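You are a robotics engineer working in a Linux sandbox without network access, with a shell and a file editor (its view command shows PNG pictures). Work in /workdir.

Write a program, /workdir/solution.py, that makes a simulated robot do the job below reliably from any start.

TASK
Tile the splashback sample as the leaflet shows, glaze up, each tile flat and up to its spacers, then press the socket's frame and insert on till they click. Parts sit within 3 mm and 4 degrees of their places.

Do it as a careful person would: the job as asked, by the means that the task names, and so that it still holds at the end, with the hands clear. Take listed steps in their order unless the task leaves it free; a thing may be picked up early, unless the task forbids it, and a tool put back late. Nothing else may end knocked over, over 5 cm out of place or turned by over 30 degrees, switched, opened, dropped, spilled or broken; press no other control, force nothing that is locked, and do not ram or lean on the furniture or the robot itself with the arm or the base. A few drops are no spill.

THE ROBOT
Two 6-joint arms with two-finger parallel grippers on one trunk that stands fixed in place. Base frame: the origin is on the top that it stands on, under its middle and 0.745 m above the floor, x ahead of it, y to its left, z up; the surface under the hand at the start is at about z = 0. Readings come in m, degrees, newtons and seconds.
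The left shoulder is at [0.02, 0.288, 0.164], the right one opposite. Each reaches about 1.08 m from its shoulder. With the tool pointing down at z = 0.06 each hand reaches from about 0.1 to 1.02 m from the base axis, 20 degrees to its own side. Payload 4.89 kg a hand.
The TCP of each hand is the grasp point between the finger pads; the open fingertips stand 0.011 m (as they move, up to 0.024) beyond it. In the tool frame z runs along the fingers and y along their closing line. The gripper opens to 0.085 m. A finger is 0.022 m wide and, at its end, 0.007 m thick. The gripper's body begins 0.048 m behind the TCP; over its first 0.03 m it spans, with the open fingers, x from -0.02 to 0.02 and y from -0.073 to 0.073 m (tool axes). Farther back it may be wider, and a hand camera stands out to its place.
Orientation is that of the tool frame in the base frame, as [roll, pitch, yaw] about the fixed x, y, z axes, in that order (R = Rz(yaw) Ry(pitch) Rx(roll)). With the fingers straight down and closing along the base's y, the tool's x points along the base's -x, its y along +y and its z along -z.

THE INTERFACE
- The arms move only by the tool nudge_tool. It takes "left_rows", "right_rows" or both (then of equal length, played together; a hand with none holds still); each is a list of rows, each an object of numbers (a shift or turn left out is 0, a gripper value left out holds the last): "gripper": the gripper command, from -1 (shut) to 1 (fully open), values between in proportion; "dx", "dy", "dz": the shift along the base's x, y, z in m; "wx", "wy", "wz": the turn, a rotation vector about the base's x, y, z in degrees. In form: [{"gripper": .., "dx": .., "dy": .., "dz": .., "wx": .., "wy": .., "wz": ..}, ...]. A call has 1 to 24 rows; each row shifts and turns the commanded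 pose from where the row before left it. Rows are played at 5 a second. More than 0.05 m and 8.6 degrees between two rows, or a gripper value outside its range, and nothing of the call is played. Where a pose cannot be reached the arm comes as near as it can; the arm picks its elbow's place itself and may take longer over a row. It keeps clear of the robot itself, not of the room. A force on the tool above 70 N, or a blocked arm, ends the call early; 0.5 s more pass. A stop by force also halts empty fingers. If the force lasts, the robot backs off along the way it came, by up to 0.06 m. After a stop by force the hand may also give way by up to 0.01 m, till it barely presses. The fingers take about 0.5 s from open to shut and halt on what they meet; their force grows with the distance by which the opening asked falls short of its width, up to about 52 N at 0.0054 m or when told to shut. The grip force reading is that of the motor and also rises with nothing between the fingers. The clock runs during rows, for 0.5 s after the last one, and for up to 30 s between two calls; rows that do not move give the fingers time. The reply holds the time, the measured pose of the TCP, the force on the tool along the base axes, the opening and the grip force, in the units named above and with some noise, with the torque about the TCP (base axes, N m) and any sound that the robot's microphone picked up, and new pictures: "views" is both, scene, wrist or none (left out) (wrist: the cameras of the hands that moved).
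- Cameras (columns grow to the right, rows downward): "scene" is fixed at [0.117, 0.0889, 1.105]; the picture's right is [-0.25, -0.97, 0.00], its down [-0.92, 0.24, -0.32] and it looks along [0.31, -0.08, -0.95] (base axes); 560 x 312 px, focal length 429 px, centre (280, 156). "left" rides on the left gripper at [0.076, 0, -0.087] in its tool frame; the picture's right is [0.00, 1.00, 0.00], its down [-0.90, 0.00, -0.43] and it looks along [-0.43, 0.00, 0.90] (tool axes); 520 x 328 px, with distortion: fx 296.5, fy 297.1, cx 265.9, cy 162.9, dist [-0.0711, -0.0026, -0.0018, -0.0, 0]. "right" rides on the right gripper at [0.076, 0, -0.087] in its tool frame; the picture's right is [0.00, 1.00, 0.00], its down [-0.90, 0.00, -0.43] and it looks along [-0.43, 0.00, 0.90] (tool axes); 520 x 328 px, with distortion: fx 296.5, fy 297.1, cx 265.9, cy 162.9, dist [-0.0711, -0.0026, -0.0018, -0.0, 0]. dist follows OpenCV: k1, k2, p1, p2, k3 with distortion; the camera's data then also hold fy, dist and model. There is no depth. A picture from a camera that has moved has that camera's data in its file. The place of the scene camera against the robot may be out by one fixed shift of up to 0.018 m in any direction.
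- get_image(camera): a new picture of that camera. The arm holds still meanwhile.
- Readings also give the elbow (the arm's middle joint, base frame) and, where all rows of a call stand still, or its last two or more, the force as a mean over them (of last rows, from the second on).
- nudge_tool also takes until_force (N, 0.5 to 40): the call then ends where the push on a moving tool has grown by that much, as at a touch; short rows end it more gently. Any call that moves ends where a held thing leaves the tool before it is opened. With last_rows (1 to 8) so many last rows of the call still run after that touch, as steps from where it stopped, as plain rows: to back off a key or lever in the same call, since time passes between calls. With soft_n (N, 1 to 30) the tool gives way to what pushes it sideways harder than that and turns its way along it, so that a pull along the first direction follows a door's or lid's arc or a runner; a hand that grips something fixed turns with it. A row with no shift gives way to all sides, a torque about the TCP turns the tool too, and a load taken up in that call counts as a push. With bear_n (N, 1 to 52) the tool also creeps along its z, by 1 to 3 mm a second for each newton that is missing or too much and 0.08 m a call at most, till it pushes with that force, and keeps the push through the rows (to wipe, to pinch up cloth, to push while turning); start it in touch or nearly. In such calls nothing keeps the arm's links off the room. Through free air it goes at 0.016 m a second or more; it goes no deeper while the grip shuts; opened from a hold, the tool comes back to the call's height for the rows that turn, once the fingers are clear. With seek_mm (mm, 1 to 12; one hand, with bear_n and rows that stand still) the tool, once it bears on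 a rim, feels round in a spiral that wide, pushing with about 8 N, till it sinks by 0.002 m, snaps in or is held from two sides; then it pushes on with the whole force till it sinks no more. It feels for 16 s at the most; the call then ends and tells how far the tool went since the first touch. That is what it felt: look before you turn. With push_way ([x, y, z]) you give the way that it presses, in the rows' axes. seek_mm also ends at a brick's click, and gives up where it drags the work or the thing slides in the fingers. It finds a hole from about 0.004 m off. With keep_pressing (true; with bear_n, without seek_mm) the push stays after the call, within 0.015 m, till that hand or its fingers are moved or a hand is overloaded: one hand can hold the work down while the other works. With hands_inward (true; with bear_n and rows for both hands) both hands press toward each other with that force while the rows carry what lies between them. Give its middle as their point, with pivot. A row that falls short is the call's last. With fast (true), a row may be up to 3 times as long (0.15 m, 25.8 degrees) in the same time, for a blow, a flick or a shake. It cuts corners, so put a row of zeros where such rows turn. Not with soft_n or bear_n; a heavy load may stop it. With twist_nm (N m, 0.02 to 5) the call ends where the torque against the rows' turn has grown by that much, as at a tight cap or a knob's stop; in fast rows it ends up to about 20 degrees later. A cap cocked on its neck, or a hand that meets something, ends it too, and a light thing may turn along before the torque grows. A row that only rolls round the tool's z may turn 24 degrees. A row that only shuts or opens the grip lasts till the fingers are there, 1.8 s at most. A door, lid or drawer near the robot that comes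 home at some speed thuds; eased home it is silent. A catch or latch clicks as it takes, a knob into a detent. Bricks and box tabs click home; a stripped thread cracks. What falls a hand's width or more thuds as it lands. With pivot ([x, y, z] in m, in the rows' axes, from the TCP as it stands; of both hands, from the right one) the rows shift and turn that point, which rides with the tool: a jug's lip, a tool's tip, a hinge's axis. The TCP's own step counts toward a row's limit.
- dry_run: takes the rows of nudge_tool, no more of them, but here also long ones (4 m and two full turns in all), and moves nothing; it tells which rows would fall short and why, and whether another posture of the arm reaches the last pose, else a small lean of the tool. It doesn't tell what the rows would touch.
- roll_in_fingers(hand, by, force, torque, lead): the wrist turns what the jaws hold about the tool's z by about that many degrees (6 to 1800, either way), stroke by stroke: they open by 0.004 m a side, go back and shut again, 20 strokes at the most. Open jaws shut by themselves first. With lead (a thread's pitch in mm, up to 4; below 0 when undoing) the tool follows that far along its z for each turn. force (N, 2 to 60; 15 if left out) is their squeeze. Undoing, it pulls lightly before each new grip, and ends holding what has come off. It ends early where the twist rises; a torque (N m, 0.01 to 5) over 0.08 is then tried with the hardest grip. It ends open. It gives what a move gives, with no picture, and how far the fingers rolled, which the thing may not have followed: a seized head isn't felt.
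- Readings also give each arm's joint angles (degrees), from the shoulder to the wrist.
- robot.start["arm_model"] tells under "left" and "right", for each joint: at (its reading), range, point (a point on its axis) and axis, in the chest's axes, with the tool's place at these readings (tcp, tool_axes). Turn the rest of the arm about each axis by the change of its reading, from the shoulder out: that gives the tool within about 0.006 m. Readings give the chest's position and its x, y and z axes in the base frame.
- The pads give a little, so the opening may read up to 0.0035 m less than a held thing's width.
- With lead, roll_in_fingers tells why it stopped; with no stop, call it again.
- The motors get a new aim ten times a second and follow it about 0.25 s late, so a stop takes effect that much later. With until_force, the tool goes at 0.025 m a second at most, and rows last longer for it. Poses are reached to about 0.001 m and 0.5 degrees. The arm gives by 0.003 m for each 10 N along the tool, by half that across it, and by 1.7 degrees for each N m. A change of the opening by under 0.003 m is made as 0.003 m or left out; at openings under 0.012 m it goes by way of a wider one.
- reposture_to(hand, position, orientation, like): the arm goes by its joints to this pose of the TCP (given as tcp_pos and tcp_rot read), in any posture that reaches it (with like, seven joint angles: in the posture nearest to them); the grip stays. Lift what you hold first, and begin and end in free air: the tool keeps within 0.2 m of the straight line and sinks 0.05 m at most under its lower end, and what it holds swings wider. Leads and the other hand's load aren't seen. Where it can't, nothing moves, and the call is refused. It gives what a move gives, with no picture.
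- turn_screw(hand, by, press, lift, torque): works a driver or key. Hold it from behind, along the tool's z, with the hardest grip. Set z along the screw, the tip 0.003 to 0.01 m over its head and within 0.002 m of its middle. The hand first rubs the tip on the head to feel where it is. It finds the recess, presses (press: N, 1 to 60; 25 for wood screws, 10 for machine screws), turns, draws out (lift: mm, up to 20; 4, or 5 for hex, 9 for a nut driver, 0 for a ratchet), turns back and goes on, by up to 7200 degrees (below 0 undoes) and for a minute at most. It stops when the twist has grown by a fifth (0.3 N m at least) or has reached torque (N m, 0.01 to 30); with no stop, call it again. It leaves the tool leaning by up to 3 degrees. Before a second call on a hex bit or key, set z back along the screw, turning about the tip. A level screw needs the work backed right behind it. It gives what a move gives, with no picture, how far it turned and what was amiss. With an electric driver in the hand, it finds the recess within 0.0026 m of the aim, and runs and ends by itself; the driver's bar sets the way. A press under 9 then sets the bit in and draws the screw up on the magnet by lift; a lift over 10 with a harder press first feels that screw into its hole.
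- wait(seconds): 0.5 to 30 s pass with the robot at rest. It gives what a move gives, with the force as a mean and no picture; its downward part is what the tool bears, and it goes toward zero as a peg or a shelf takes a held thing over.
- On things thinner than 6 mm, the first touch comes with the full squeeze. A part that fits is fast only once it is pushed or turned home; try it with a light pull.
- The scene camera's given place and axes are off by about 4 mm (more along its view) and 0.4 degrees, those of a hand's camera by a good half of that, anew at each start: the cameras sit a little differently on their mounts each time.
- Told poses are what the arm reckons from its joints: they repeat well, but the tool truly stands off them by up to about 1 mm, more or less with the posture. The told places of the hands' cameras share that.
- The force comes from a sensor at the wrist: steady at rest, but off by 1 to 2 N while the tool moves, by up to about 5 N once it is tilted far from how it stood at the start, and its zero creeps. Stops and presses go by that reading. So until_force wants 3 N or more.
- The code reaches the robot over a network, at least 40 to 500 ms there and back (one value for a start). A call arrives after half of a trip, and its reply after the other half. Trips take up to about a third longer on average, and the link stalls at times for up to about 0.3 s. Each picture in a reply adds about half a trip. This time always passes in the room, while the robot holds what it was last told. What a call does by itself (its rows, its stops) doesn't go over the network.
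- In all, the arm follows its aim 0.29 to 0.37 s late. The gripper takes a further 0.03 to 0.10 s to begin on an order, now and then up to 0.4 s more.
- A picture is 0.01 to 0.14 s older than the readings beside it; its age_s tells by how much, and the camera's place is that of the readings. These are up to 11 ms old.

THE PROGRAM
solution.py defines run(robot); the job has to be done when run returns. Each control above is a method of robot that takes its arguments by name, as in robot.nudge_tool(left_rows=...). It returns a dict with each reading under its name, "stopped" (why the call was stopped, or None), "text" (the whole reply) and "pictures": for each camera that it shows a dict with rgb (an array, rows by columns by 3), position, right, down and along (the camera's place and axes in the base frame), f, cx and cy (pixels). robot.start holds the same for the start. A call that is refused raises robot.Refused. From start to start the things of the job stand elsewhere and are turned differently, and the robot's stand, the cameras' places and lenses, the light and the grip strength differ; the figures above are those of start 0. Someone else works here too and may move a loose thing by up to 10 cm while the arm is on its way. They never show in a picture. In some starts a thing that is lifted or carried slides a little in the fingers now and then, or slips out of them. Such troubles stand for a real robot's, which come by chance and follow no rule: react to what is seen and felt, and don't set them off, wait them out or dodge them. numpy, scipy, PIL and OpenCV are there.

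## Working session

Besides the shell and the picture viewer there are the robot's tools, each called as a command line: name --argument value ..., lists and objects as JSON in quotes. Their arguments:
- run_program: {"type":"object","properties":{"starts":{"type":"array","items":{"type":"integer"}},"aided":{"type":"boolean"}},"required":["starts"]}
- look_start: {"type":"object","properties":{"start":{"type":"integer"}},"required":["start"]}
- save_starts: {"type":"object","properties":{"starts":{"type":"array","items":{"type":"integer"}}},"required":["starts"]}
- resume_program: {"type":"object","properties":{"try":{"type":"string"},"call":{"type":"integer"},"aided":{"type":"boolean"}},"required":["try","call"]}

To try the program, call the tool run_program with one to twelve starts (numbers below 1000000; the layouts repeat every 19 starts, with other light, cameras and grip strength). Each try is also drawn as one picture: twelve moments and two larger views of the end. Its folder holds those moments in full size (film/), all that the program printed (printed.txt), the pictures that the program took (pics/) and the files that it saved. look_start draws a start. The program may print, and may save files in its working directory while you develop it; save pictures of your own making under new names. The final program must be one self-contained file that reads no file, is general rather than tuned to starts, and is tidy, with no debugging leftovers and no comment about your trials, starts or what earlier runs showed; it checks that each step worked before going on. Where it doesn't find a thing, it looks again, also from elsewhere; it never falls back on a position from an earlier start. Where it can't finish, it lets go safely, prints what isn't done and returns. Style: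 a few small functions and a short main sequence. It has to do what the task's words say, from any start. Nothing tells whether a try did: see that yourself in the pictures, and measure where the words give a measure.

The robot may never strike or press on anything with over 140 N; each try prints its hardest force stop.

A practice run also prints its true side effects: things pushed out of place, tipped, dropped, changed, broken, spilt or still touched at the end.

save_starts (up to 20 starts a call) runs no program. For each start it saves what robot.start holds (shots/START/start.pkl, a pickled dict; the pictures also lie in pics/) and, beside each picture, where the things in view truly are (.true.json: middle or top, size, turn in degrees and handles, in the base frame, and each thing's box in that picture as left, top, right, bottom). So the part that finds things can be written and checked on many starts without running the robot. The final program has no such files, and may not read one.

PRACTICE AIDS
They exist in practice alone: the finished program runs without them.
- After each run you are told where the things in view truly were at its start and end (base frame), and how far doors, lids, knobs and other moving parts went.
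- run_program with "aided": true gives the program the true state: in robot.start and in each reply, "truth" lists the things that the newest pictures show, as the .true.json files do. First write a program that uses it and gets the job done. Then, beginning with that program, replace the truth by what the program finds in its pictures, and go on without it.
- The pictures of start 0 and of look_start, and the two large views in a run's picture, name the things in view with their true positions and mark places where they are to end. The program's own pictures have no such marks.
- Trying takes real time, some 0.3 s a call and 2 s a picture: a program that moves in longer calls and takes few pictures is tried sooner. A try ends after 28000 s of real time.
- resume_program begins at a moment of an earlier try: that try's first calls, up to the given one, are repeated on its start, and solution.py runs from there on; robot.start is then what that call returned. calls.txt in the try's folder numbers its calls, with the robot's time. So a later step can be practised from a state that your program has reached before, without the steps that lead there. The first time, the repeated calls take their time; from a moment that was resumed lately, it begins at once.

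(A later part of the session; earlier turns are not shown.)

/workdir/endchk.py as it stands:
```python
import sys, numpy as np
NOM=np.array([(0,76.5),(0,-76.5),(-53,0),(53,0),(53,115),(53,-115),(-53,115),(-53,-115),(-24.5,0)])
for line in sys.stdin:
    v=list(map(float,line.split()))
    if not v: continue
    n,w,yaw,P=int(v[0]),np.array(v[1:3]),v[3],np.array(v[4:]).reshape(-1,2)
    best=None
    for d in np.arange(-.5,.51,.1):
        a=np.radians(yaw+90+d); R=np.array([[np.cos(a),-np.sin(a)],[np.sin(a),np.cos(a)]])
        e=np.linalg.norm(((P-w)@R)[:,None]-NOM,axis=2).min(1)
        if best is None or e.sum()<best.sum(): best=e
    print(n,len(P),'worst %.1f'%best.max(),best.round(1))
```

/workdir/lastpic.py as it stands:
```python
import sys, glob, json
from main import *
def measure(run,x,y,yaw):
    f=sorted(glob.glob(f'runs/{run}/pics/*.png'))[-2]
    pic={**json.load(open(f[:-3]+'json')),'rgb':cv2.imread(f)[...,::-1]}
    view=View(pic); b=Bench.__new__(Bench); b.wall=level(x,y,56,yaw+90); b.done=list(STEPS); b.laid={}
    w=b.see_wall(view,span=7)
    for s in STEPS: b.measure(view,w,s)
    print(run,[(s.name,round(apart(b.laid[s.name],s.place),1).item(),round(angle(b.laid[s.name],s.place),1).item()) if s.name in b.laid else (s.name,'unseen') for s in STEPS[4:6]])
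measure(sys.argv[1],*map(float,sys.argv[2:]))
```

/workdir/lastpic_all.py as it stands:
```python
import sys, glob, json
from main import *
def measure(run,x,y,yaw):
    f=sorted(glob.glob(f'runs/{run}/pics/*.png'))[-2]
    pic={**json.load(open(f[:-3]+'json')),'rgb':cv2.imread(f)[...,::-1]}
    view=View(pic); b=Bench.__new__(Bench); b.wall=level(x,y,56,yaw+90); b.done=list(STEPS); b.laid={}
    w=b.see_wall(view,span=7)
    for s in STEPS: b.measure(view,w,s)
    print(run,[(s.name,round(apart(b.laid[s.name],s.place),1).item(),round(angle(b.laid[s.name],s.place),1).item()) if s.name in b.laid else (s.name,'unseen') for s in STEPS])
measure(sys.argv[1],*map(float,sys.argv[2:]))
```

run_program --starts '[312,313,314,315,316,317,318]'

```text
start 312: the program ran to its end; ended at 1085 s after 558 calls; force stops 0; side effects: none; picture: runs/033_start312/film.png
truly, at the start (base frame, m): sample wall block middle [0.378, 0.01, 0.04], turned -90.0 degrees; left corner cut tile middle [0.425, 0.315, 0.02], turned -90.0 degrees; right corner cut tile middle [0.425, -0.295, 0.02], turned -90.0 degrees; whole tile middle [0.34, 0.315, 0.02], turned -90.0 degrees; notched tile middle [0.34, -0.295, 0.02], turned -90.0 degrees; half tile middle [0.255, 0.37, 0.02], turned -90.0 degrees; half tile middle [0.255, 0.26, 0.02], turned -90.0 degrees; half tile middle [0.255, -0.24, 0.02], turned -90.0 degrees; half tile middle [0.255, -0.35, 0.02], turned -90.0 degrees; splashback leaflet middle [0.6, -0.02, 0.133], turned -90.0 degrees; tiling kit board middle [0.335, 0.01, 0.016], turned -90.0 degrees
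truly, at the end (base frame, m): sample wall block middle [0.378, 0.01, 0.04], turned -90.0 degrees; left corner cut tile middle [0.378, 0.086, 0.06], turned -90.0 degrees; right corner cut tile middle [0.379, -0.065, 0.06], turned -90.0 degrees; whole tile middle [0.431, 0.01, 0.06], turned -90.0 degrees; notched tile middle [0.326, 0.01, 0.06], turned -90.0 degrees; half tile middle [0.431, -0.103, 0.06], turned -90.0 degrees; half tile middle [0.326, -0.104, 0.06], turned -90.0 degrees; socket insert middle [0.354, 0.01, 0.063], turned -89.0 degrees
front left half tile: stopped in row 7 (right hand): the held thing left the tool; the commanded pose is now the measured one
socket insert: stopped in row 4 (right hand): the held thing left the tool; the commanded pose is now the measured one
The sample is tiled and the socket is on.

start 313: the program ran to its end; ended at 804 s after 467 calls; force stops 0; side effects: none; picture: runs/033_start313/film.png
truly, at the start (base frame, m): sample wall block middle [0.428, 0.06, 0.04], turned -90.0 degrees; left corner cut tile middle [0.475, 0.365, 0.02], turned -90.0 degrees; right corner cut tile middle [0.475, -0.245, 0.02], turned -90.0 degrees; whole tile middle [0.39, 0.365, 0.02], turned -90.0 degrees; notched tile middle [0.39, -0.245, 0.02], turned -90.0 degrees; half tile middle [0.305, 0.42, 0.02], turned -90.0 degrees; half tile middle [0.305, 0.31, 0.02], turned -90.0 degrees; half tile middle [0.305, -0.19, 0.02], turned -90.0 degrees; half tile middle [0.305, -0.3, 0.02], turned -90.0 degrees; socket frame middle [0.208, 0.068, 0.011], turned 119.0 degrees; socket insert middle [0.27, -0.098, 0.024], turned 78.0 degrees; splashback leaflet middle [0.659, 0.036, 0.133], turned -89.0 degrees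; tiling kit board middle [0.385, 0.06, 0.016], turned -90.0 degrees
truly, at the end (base frame, m): sample wall block middle [0.428, 0.06, 0.04], turned -90.0 degrees; left corner cut tile middle [0.428, 0.137, 0.06], turned -90.0 degrees; right corner cut tile middle [0.429, -0.017, 0.06], turned -90.0 degrees; whole tile middle [0.481, 0.06, 0.06], turned -90.0 degrees; notched tile middle [0.376, 0.06, 0.06], turned -90.0 degrees; half tile middle [0.376, 0.176, 0.06], turned -90.0 degrees; half tile middle [0.481, 0.175, 0.06], turned -90.0 degrees; half tile middle [0.481, -0.055, 0.06], turned -90.0 degrees; half tile middle [0.376, -0.055, 0.06], turned -91.0 degrees; socket frame middle [0.404, 0.06, 0.069], turned 90.0 degrees; socket insert middle [0.404, 0.06, 0.063], turned 89.0 degrees
The sample is tiled and the socket is on.

start 314: the program ran to its end; ended at 959 s after 463 calls; force stops 0; side effects: none; picture: runs/033_start314/film.png
truly, at the start (base frame, m): sample wall block middle [0.412, 0.043, 0.04], turned -91.0 degrees; left corner cut tile middle [0.466, 0.347, 0.02], turned -91.0 degrees; right corner cut tile middle [0.452, -0.263, 0.02], turned -91.0 degrees; whole tile middle [0.381, 0.349, 0.02], turned -91.0 degrees; notched tile middle [0.367, -0.261, 0.02], turned -91.0 degrees; half tile middle [0.297, 0.406, 0.02], turned -91.0 degrees; half tile middle [0.295, 0.296, 0.02], turned -91.0 degrees; half tile middle [0.283, -0.204, 0.02], turned -91.0 degrees; half tile middle [0.28, -0.314, 0.02], turned -91.0 degrees; socket frame middle [0.228, 0.129, 0.014], turned -118.0 degrees; socket insert middle [0.183, -0.156, 0.019], turned 18.0 degrees; splashback leaflet middle [0.653, 0.017, 0.133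], turned -90.0 degrees; tiling kit board middle [0.369, 0.044, 0.016], turned -91.0 degrees
truly, at the end (base frame, m): sample wall block middle [0.412, 0.043, 0.04], turned -91.0 degrees; left corner cut tile middle [0.413, 0.12, 0.06], turned -91.0 degrees; right corner cut tile middle [0.41, -0.033, 0.06], turned -91.0 degrees; whole tile middle [0.464, 0.041, 0.06], turned -91.0 degrees; notched tile middle [0.36, 0.045, 0.06], turned -91.0 degrees; half tile middle [0.362, 0.159, 0.06], turned -91.0 degrees; half tile middle [0.467, 0.156, 0.06], turned -91.0 degrees; half tile middle [0.462, -0.074, 0.06], turned -92.0 degrees; half tile middle [0.357, -0.07, 0.06], turned -92.0 degrees; socket frame middle [0.388, 0.044, 0.069], turned 179.0 degrees; socket insert middle [0.388, 0.044, 0.063], turned 88.0 degrees
The sample is tiled and the socket is on.

start 315: the program ran to its end; ended at 858 s after 462 calls; force stops 0; side effects: none; picture: runs/033_start315/film.png
truly, at the start (base frame, m): sample wall block middle [0.378, 0.01, 0.04], turned -90.0 degrees; left corner cut tile middle [0.425, 0.315, 0.02], turned -90.0 degrees; right corner cut tile middle [0.425, -0.295, 0.02], turned -90.0 degrees; whole tile middle [0.34, 0.315, 0.02], turned -90.0 degrees; notched tile middle [0.34, -0.295, 0.02], turned -90.0 degrees; half tile middle [0.255, 0.37, 0.02], turned -90.0 degrees; half tile middle [0.255, 0.26, 0.02], turned -90.0 degrees; half tile middle [0.255, -0.24, 0.02], turned -90.0 degrees; socket frame middle [0.156, 0.143, 0.011], turned -131.0 degrees; socket insert middle [0.175, -0.104, 0.023], turned -115.0 degrees; splashback leaflet middle [0.607, 0.037, 0.133], turned -91.0 degrees; tiling kit board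 middle [0.335, 0.01, 0.016], turned -90.0 degrees
truly, at the end (base frame, m): sample wall block middle [0.378, 0.01, 0.04], turned -90.0 degrees; left corner cut tile middle [0.378, 0.087, 0.06], turned -90.0 degrees; right corner cut tile middle [0.378, -0.066, 0.06], turned -89.0 degrees; whole tile middle [0.431, 0.01, 0.06], turned -90.0 degrees; notched tile middle [0.326, 0.011, 0.06], turned -90.0 degrees; half tile middle [0.326, 0.125, 0.06], turned -90.0 degrees; half tile middle [0.431, 0.124, 0.06], turned -90.0 degrees; half tile middle [0.431, -0.106, 0.06], turned -90.0 degrees; half tile middle [0.326, -0.105, 0.06], turned -90.0 degrees; socket frame middle [0.354, 0.01, 0.069], turned 179.0 degrees; socket insert middle [0.354, 0.01, 0.063], turned -91.0 degrees
The sample is tiled and the socket is on.

start 316: the program ran to its end; ended at 831 s after 457 calls; force stops 0; side effects: none; picture: runs/033_start316/film.png
truly, at the start (base frame, m): sample wall block middle [0.378, 0.06, 0.04], turned -90.0 degrees; left corner cut tile middle [0.425, 0.365, 0.02], turned -90.0 degrees; right corner cut tile middle [0.425, -0.245, 0.02], turned -90.0 degrees; whole tile middle [0.34, 0.365, 0.02], turned -90.0 degrees; notched tile middle [0.34, -0.245, 0.02], turned -90.0 degrees; half tile middle [0.255, 0.42, 0.02], turned -90.0 degrees; half tile middle [0.255, 0.31, 0.02], turned -90.0 degrees; half tile middle [0.255, -0.19, 0.02], turned -90.0 degrees; half tile middle [0.255, -0.3, 0.02], turned -90.0 degrees; socket frame middle [0.228, 0.21, 0.014], turned 87.0 degrees; socket insert middle [0.162, -0.09, 0.02], turned 110.0 degrees; splashback leaflet middle [0.608, 0.031, 0.133], turned -91.0 degrees; tiling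 kit board middle [0.335, 0.06, 0.016], turned -90.0 degrees
truly, at the end (base frame, m): sample wall block middle [0.378, 0.06, 0.04], turned -90.0 degrees; left corner cut tile middle [0.378, 0.137, 0.06], turned -90.0 degrees; right corner cut tile middle [0.378, -0.016, 0.06], turned -90.0 degrees; whole tile middle [0.431, 0.059, 0.06], turned -90.0 degrees; notched tile middle [0.326, 0.061, 0.06], turned -90.0 degrees; half tile middle [0.326, 0.175, 0.06], turned -90.0 degrees; half tile middle [0.431, 0.175, 0.06], turned -90.0 degrees; half tile middle [0.431, -0.056, 0.06], turned -90.0 degrees; half tile middle [0.326, -0.056, 0.06], turned -90.0 degrees; socket frame middle [0.354, 0.06, 0.069], turned 0.0 degrees; socket insert middle [0.354, 0.06, 0.063], turned 89.0 degrees
The sample is tiled and the socket is on.

start 317: the program ran to its end; ended at 882 s after 444 calls; force stops 0; side effects: none; picture: runs/033_start317/film.png
truly, at the start (base frame, m): sample wall block middle [0.428, 0.11, 0.04], turned -90.0 degrees; left corner cut tile middle [0.475, 0.415, 0.02], turned -90.0 degrees; right corner cut tile middle [0.475, -0.195, 0.02], turned -90.0 degrees; whole tile middle [0.39, 0.415, 0.02], turned -90.0 degrees; notched tile middle [0.39, -0.195, 0.02], turned -90.0 degrees; half tile middle [0.305, 0.47, 0.02], turned -90.0 degrees; half tile middle [0.305, 0.36, 0.02], turned -90.0 degrees; half tile middle [0.305, -0.14, 0.02], turned -90.0 degrees; half tile middle [0.305, -0.25, 0.02], turned -90.0 degrees; socket frame middle [0.222, 0.163, 0.013], turned 87.0 degrees; socket insert middle [0.181, -0.055, 0.015], turned 54.0 degrees; splashback leaflet middle [0.647, 0.141, 0.133], turned -90.0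 degrees; tiling kit board middle [0.385, 0.11, 0.016], turned -90.0 degrees
truly, at the end (base frame, m): sample wall block middle [0.428, 0.11, 0.04], turned -90.0 degrees; left corner cut tile middle [0.429, 0.187, 0.06], turned -90.0 degrees; right corner cut tile middle [0.429, 0.034, 0.06], turned -90.0 degrees; whole tile middle [0.481, 0.11, 0.06], turned -90.0 degrees; notched tile middle [0.376, 0.11, 0.06], turned -90.0 degrees; half tile middle [0.376, 0.223, 0.06], turned -90.0 degrees; half tile middle [0.481, 0.225, 0.06], turned -90.0 degrees; half tile middle [0.481, -0.005, 0.06], turned -89.0 degrees; half tile middle [0.376, -0.004, 0.06], turned -90.0 degrees; socket frame middle [0.404, 0.11, 0.069], turned 0.0 degrees; socket insert middle [0.404, 0.11, 0.063], turned 90.0 degrees
The sample is tiled and the socket is on.

start 318: the program ran to its end; ended at 822 s after 460 calls; force stops 0; side effects: none; picture: runs/033_start318/film.png
truly, at the start (base frame, m): sample wall block middle [0.413, 0.049, 0.04], turned -92.0 degrees; left corner cut tile middle [0.468, 0.353, 0.02], turned -92.0 degrees; right corner cut tile middle [0.452, -0.257, 0.02], turned -92.0 degrees; whole tile middle [0.383, 0.355, 0.02], turned -92.0 degrees; notched tile middle [0.367, -0.255, 0.02], turned -92.0 degrees; half tile middle [0.299, 0.412, 0.02], turned -92.0 degrees; half tile middle [0.296, 0.302, 0.02], turned -92.0 degrees; half tile middle [0.283, -0.197, 0.02], turned -92.0 degrees; half tile middle [0.28, -0.307, 0.02], turned -92.0 degrees; socket frame middle [0.175, 0.247, 0.01], turned 126.0 degrees; socket insert middle [0.248, -0.073, 0.024], turned -169.0 degrees; splashback leaflet middle [0.649, 0.058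, 0.133], turned -91.0 degrees; tiling kit board middle [0.37, 0.05, 0.016], turned -92.0 degrees
truly, at the end (base frame, m): sample wall block middle [0.413, 0.049, 0.04], turned -92.0 degrees; left corner cut tile middle [0.415, 0.125, 0.06], turned -91.0 degrees; right corner cut tile middle [0.411, -0.027, 0.06], turned -92.0 degrees; whole tile middle [0.465, 0.048, 0.06], turned -92.0 degrees; notched tile middle [0.36, 0.051, 0.06], turned -91.0 degrees; half tile middle [0.363, 0.165, 0.06], turned -91.0 degrees; half tile middle [0.468, 0.162, 0.06], turned -92.0 degrees; half tile middle [0.462, -0.067, 0.06], turned -91.0 degrees; half tile middle [0.358, -0.063, 0.06], turned -92.0 degrees; socket frame middle [0.389, 0.05, 0.069], turned 179.0 degrees; socket insert middle [0.389, 0.05, 0.063], turned -91.0 degrees
The sample is tiled and the socket is on.
```

```bash
cd /workdir && cmp main.py solution.py && python3 endchk.py <<EOF
312 378 10 -90 378 86 379 -65 431 10 326 10 431 -103 326 -104 354 10
313 428 60 -90 428 137 429 -17 481 60 376 60 376 176 481 175 481 -55 376 -55 404 60 404 60
314 412 43 -91 413 120 410 -33 464 41 360 45 362 159 467 156 462 -74 357 -70 388 44 388 44
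315 378 10 -90 378 87 378 -66 431 10 326 11 326 125 431 124 431 -106 326 -105 354 10 354 10
316 378 60 -90 378 137 378 -16 431 59 326 61 326 175 431 175 431 -56 326 -56 354 60 354 60
317 428 110 -90 429 187 429 34 481 110 376 110 376 223 481 225 481 -5 376 -4 404 110 404 110
318 413 49 -92 415 125 411 -27 465 48 360 51 363 165 468 162 462 -67 358 -63 389 50 389 50
EOF
sed 's/STEPS\[4:6\]/STEPS/' lastpic.py > lastpic_all.py; python3 lastpic_all.py 033_start312 378 10 -90
python3 - <<'EOF'
import glob,cv2,numpy as np
ims=[]
for s in range(312,319):
    f=sorted(glob.glob(f'runs/033_start{s}/pics/*.png'))[-2]
    im=cv2.imread(f); cv2.putText(im,str(s),(8,24),0,0.8,(0,255,255),2); ims.append(im)
im=cv2.imread(sorted(glob.glob('runs/033_start312/pics/*.png'))[-1]); cv2.putText(im,'312 close',(8,24),0,0.8,(0,255,255),2); ims+= [im,0*im]
cv2.imwrite('v/final7.png',np.vstack([np.hstack(ims[i:i+3]) for i in range(0,9,3)]))
EOF
cat runs/03[23]_start*/printed.txt | grep -c "left the tool"; grep -l "left the tool" runs/03[23]_start*/printed.txt | wc -l
```

```text
312 7 worst 1.9 [0.5 1.7 0.1 1.  1.9 1.4 0.5]
313 10 worst 1.4 [0.5 1.1 0.  1.  1.4 0.  0.  1.  0.5 0.5]
314 10 worst 1.2 [1.  0.5 1.2 1.2 0.3 1.  0.8 1.  0.6 0.6]
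315 10 worst 1.4 [0.5 0.5 0.1 1.4 0.8 0.9 0.9 1.2 0.5 0.5]
316 10 worst 1.4 [0.5 0.5 1.  1.4 1.  0.  1.  1.4 0.5 0.5]
317 10 worst 2.2 [1.1 1.1 0.  1.  2.2 0.  0.  1.4 0.5 0.5]
318 10 worst 1.9 [0.5 0.5 1.1 0.6 0.3 1.1 1.  1.9 0.6 0.6]
033_start312 [('left corner cut tile', 0.8, 0.1), ('right corner cut tile', 0.8, 0.2), ('notched tile', 0.6, 0.3), ('whole tile', 0.6, 1.0), ('back left half tile', 1.8, 0.4), ('front left half tile', 1.6, 0.2), ('back right half tile', 0.9, 0.3), ('front right half tile', 0.3, 0.2), ('socket frame', 0.3, 0.5), ('socket insert', 0.2, 1.3)]
9
6
```

View /workdir/v/final7.png

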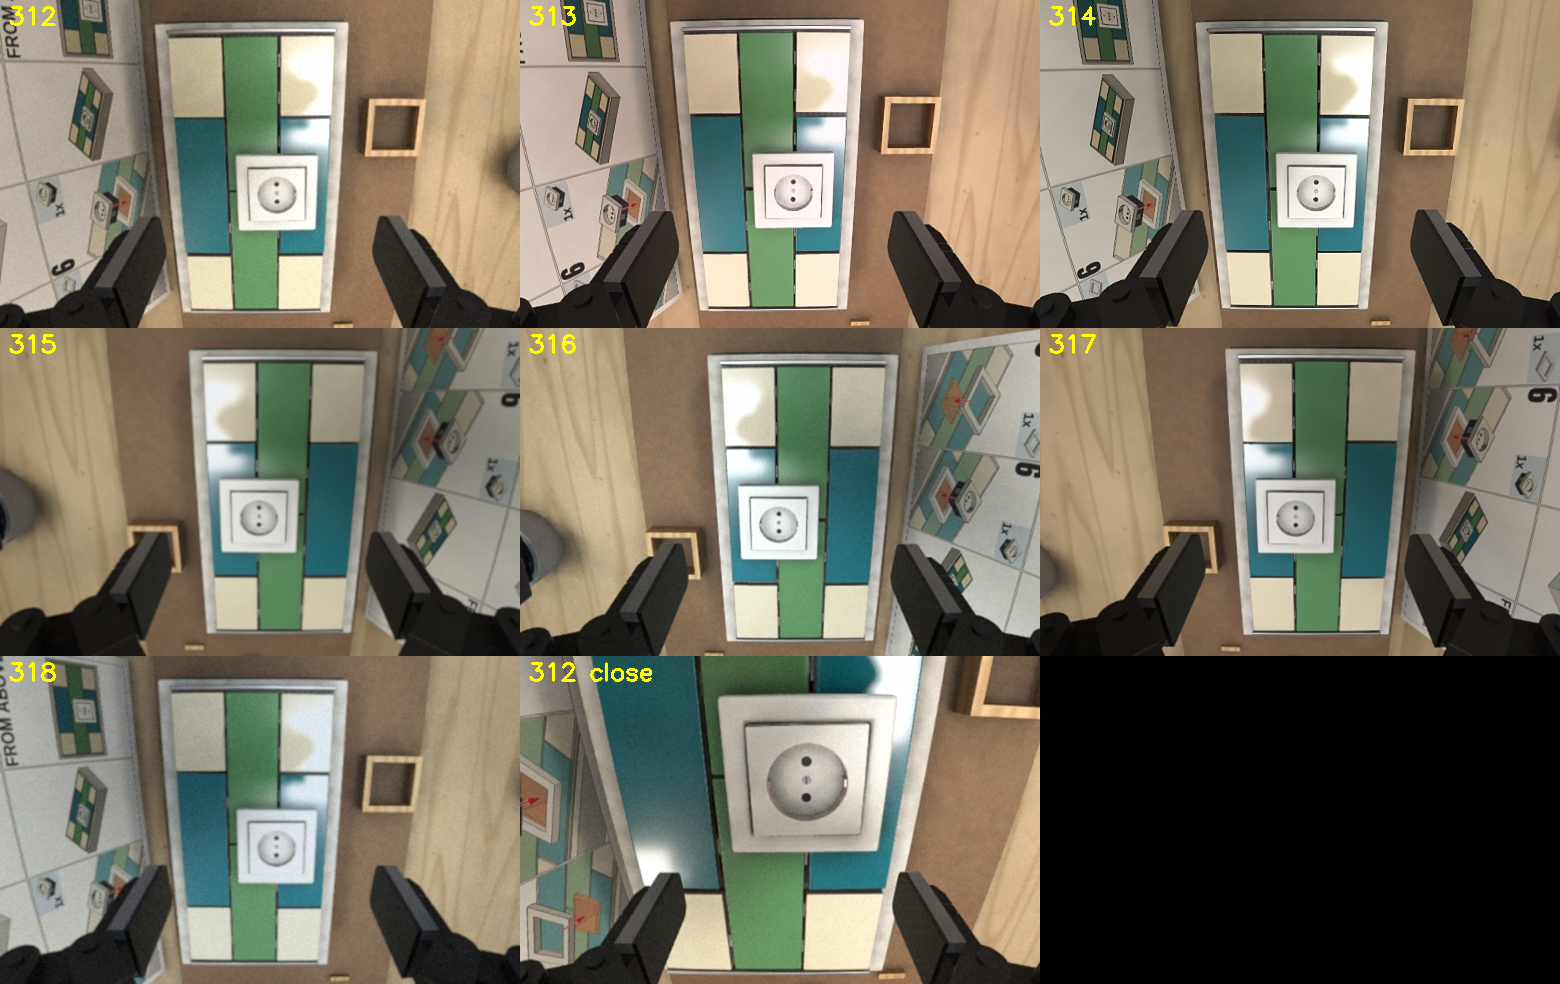

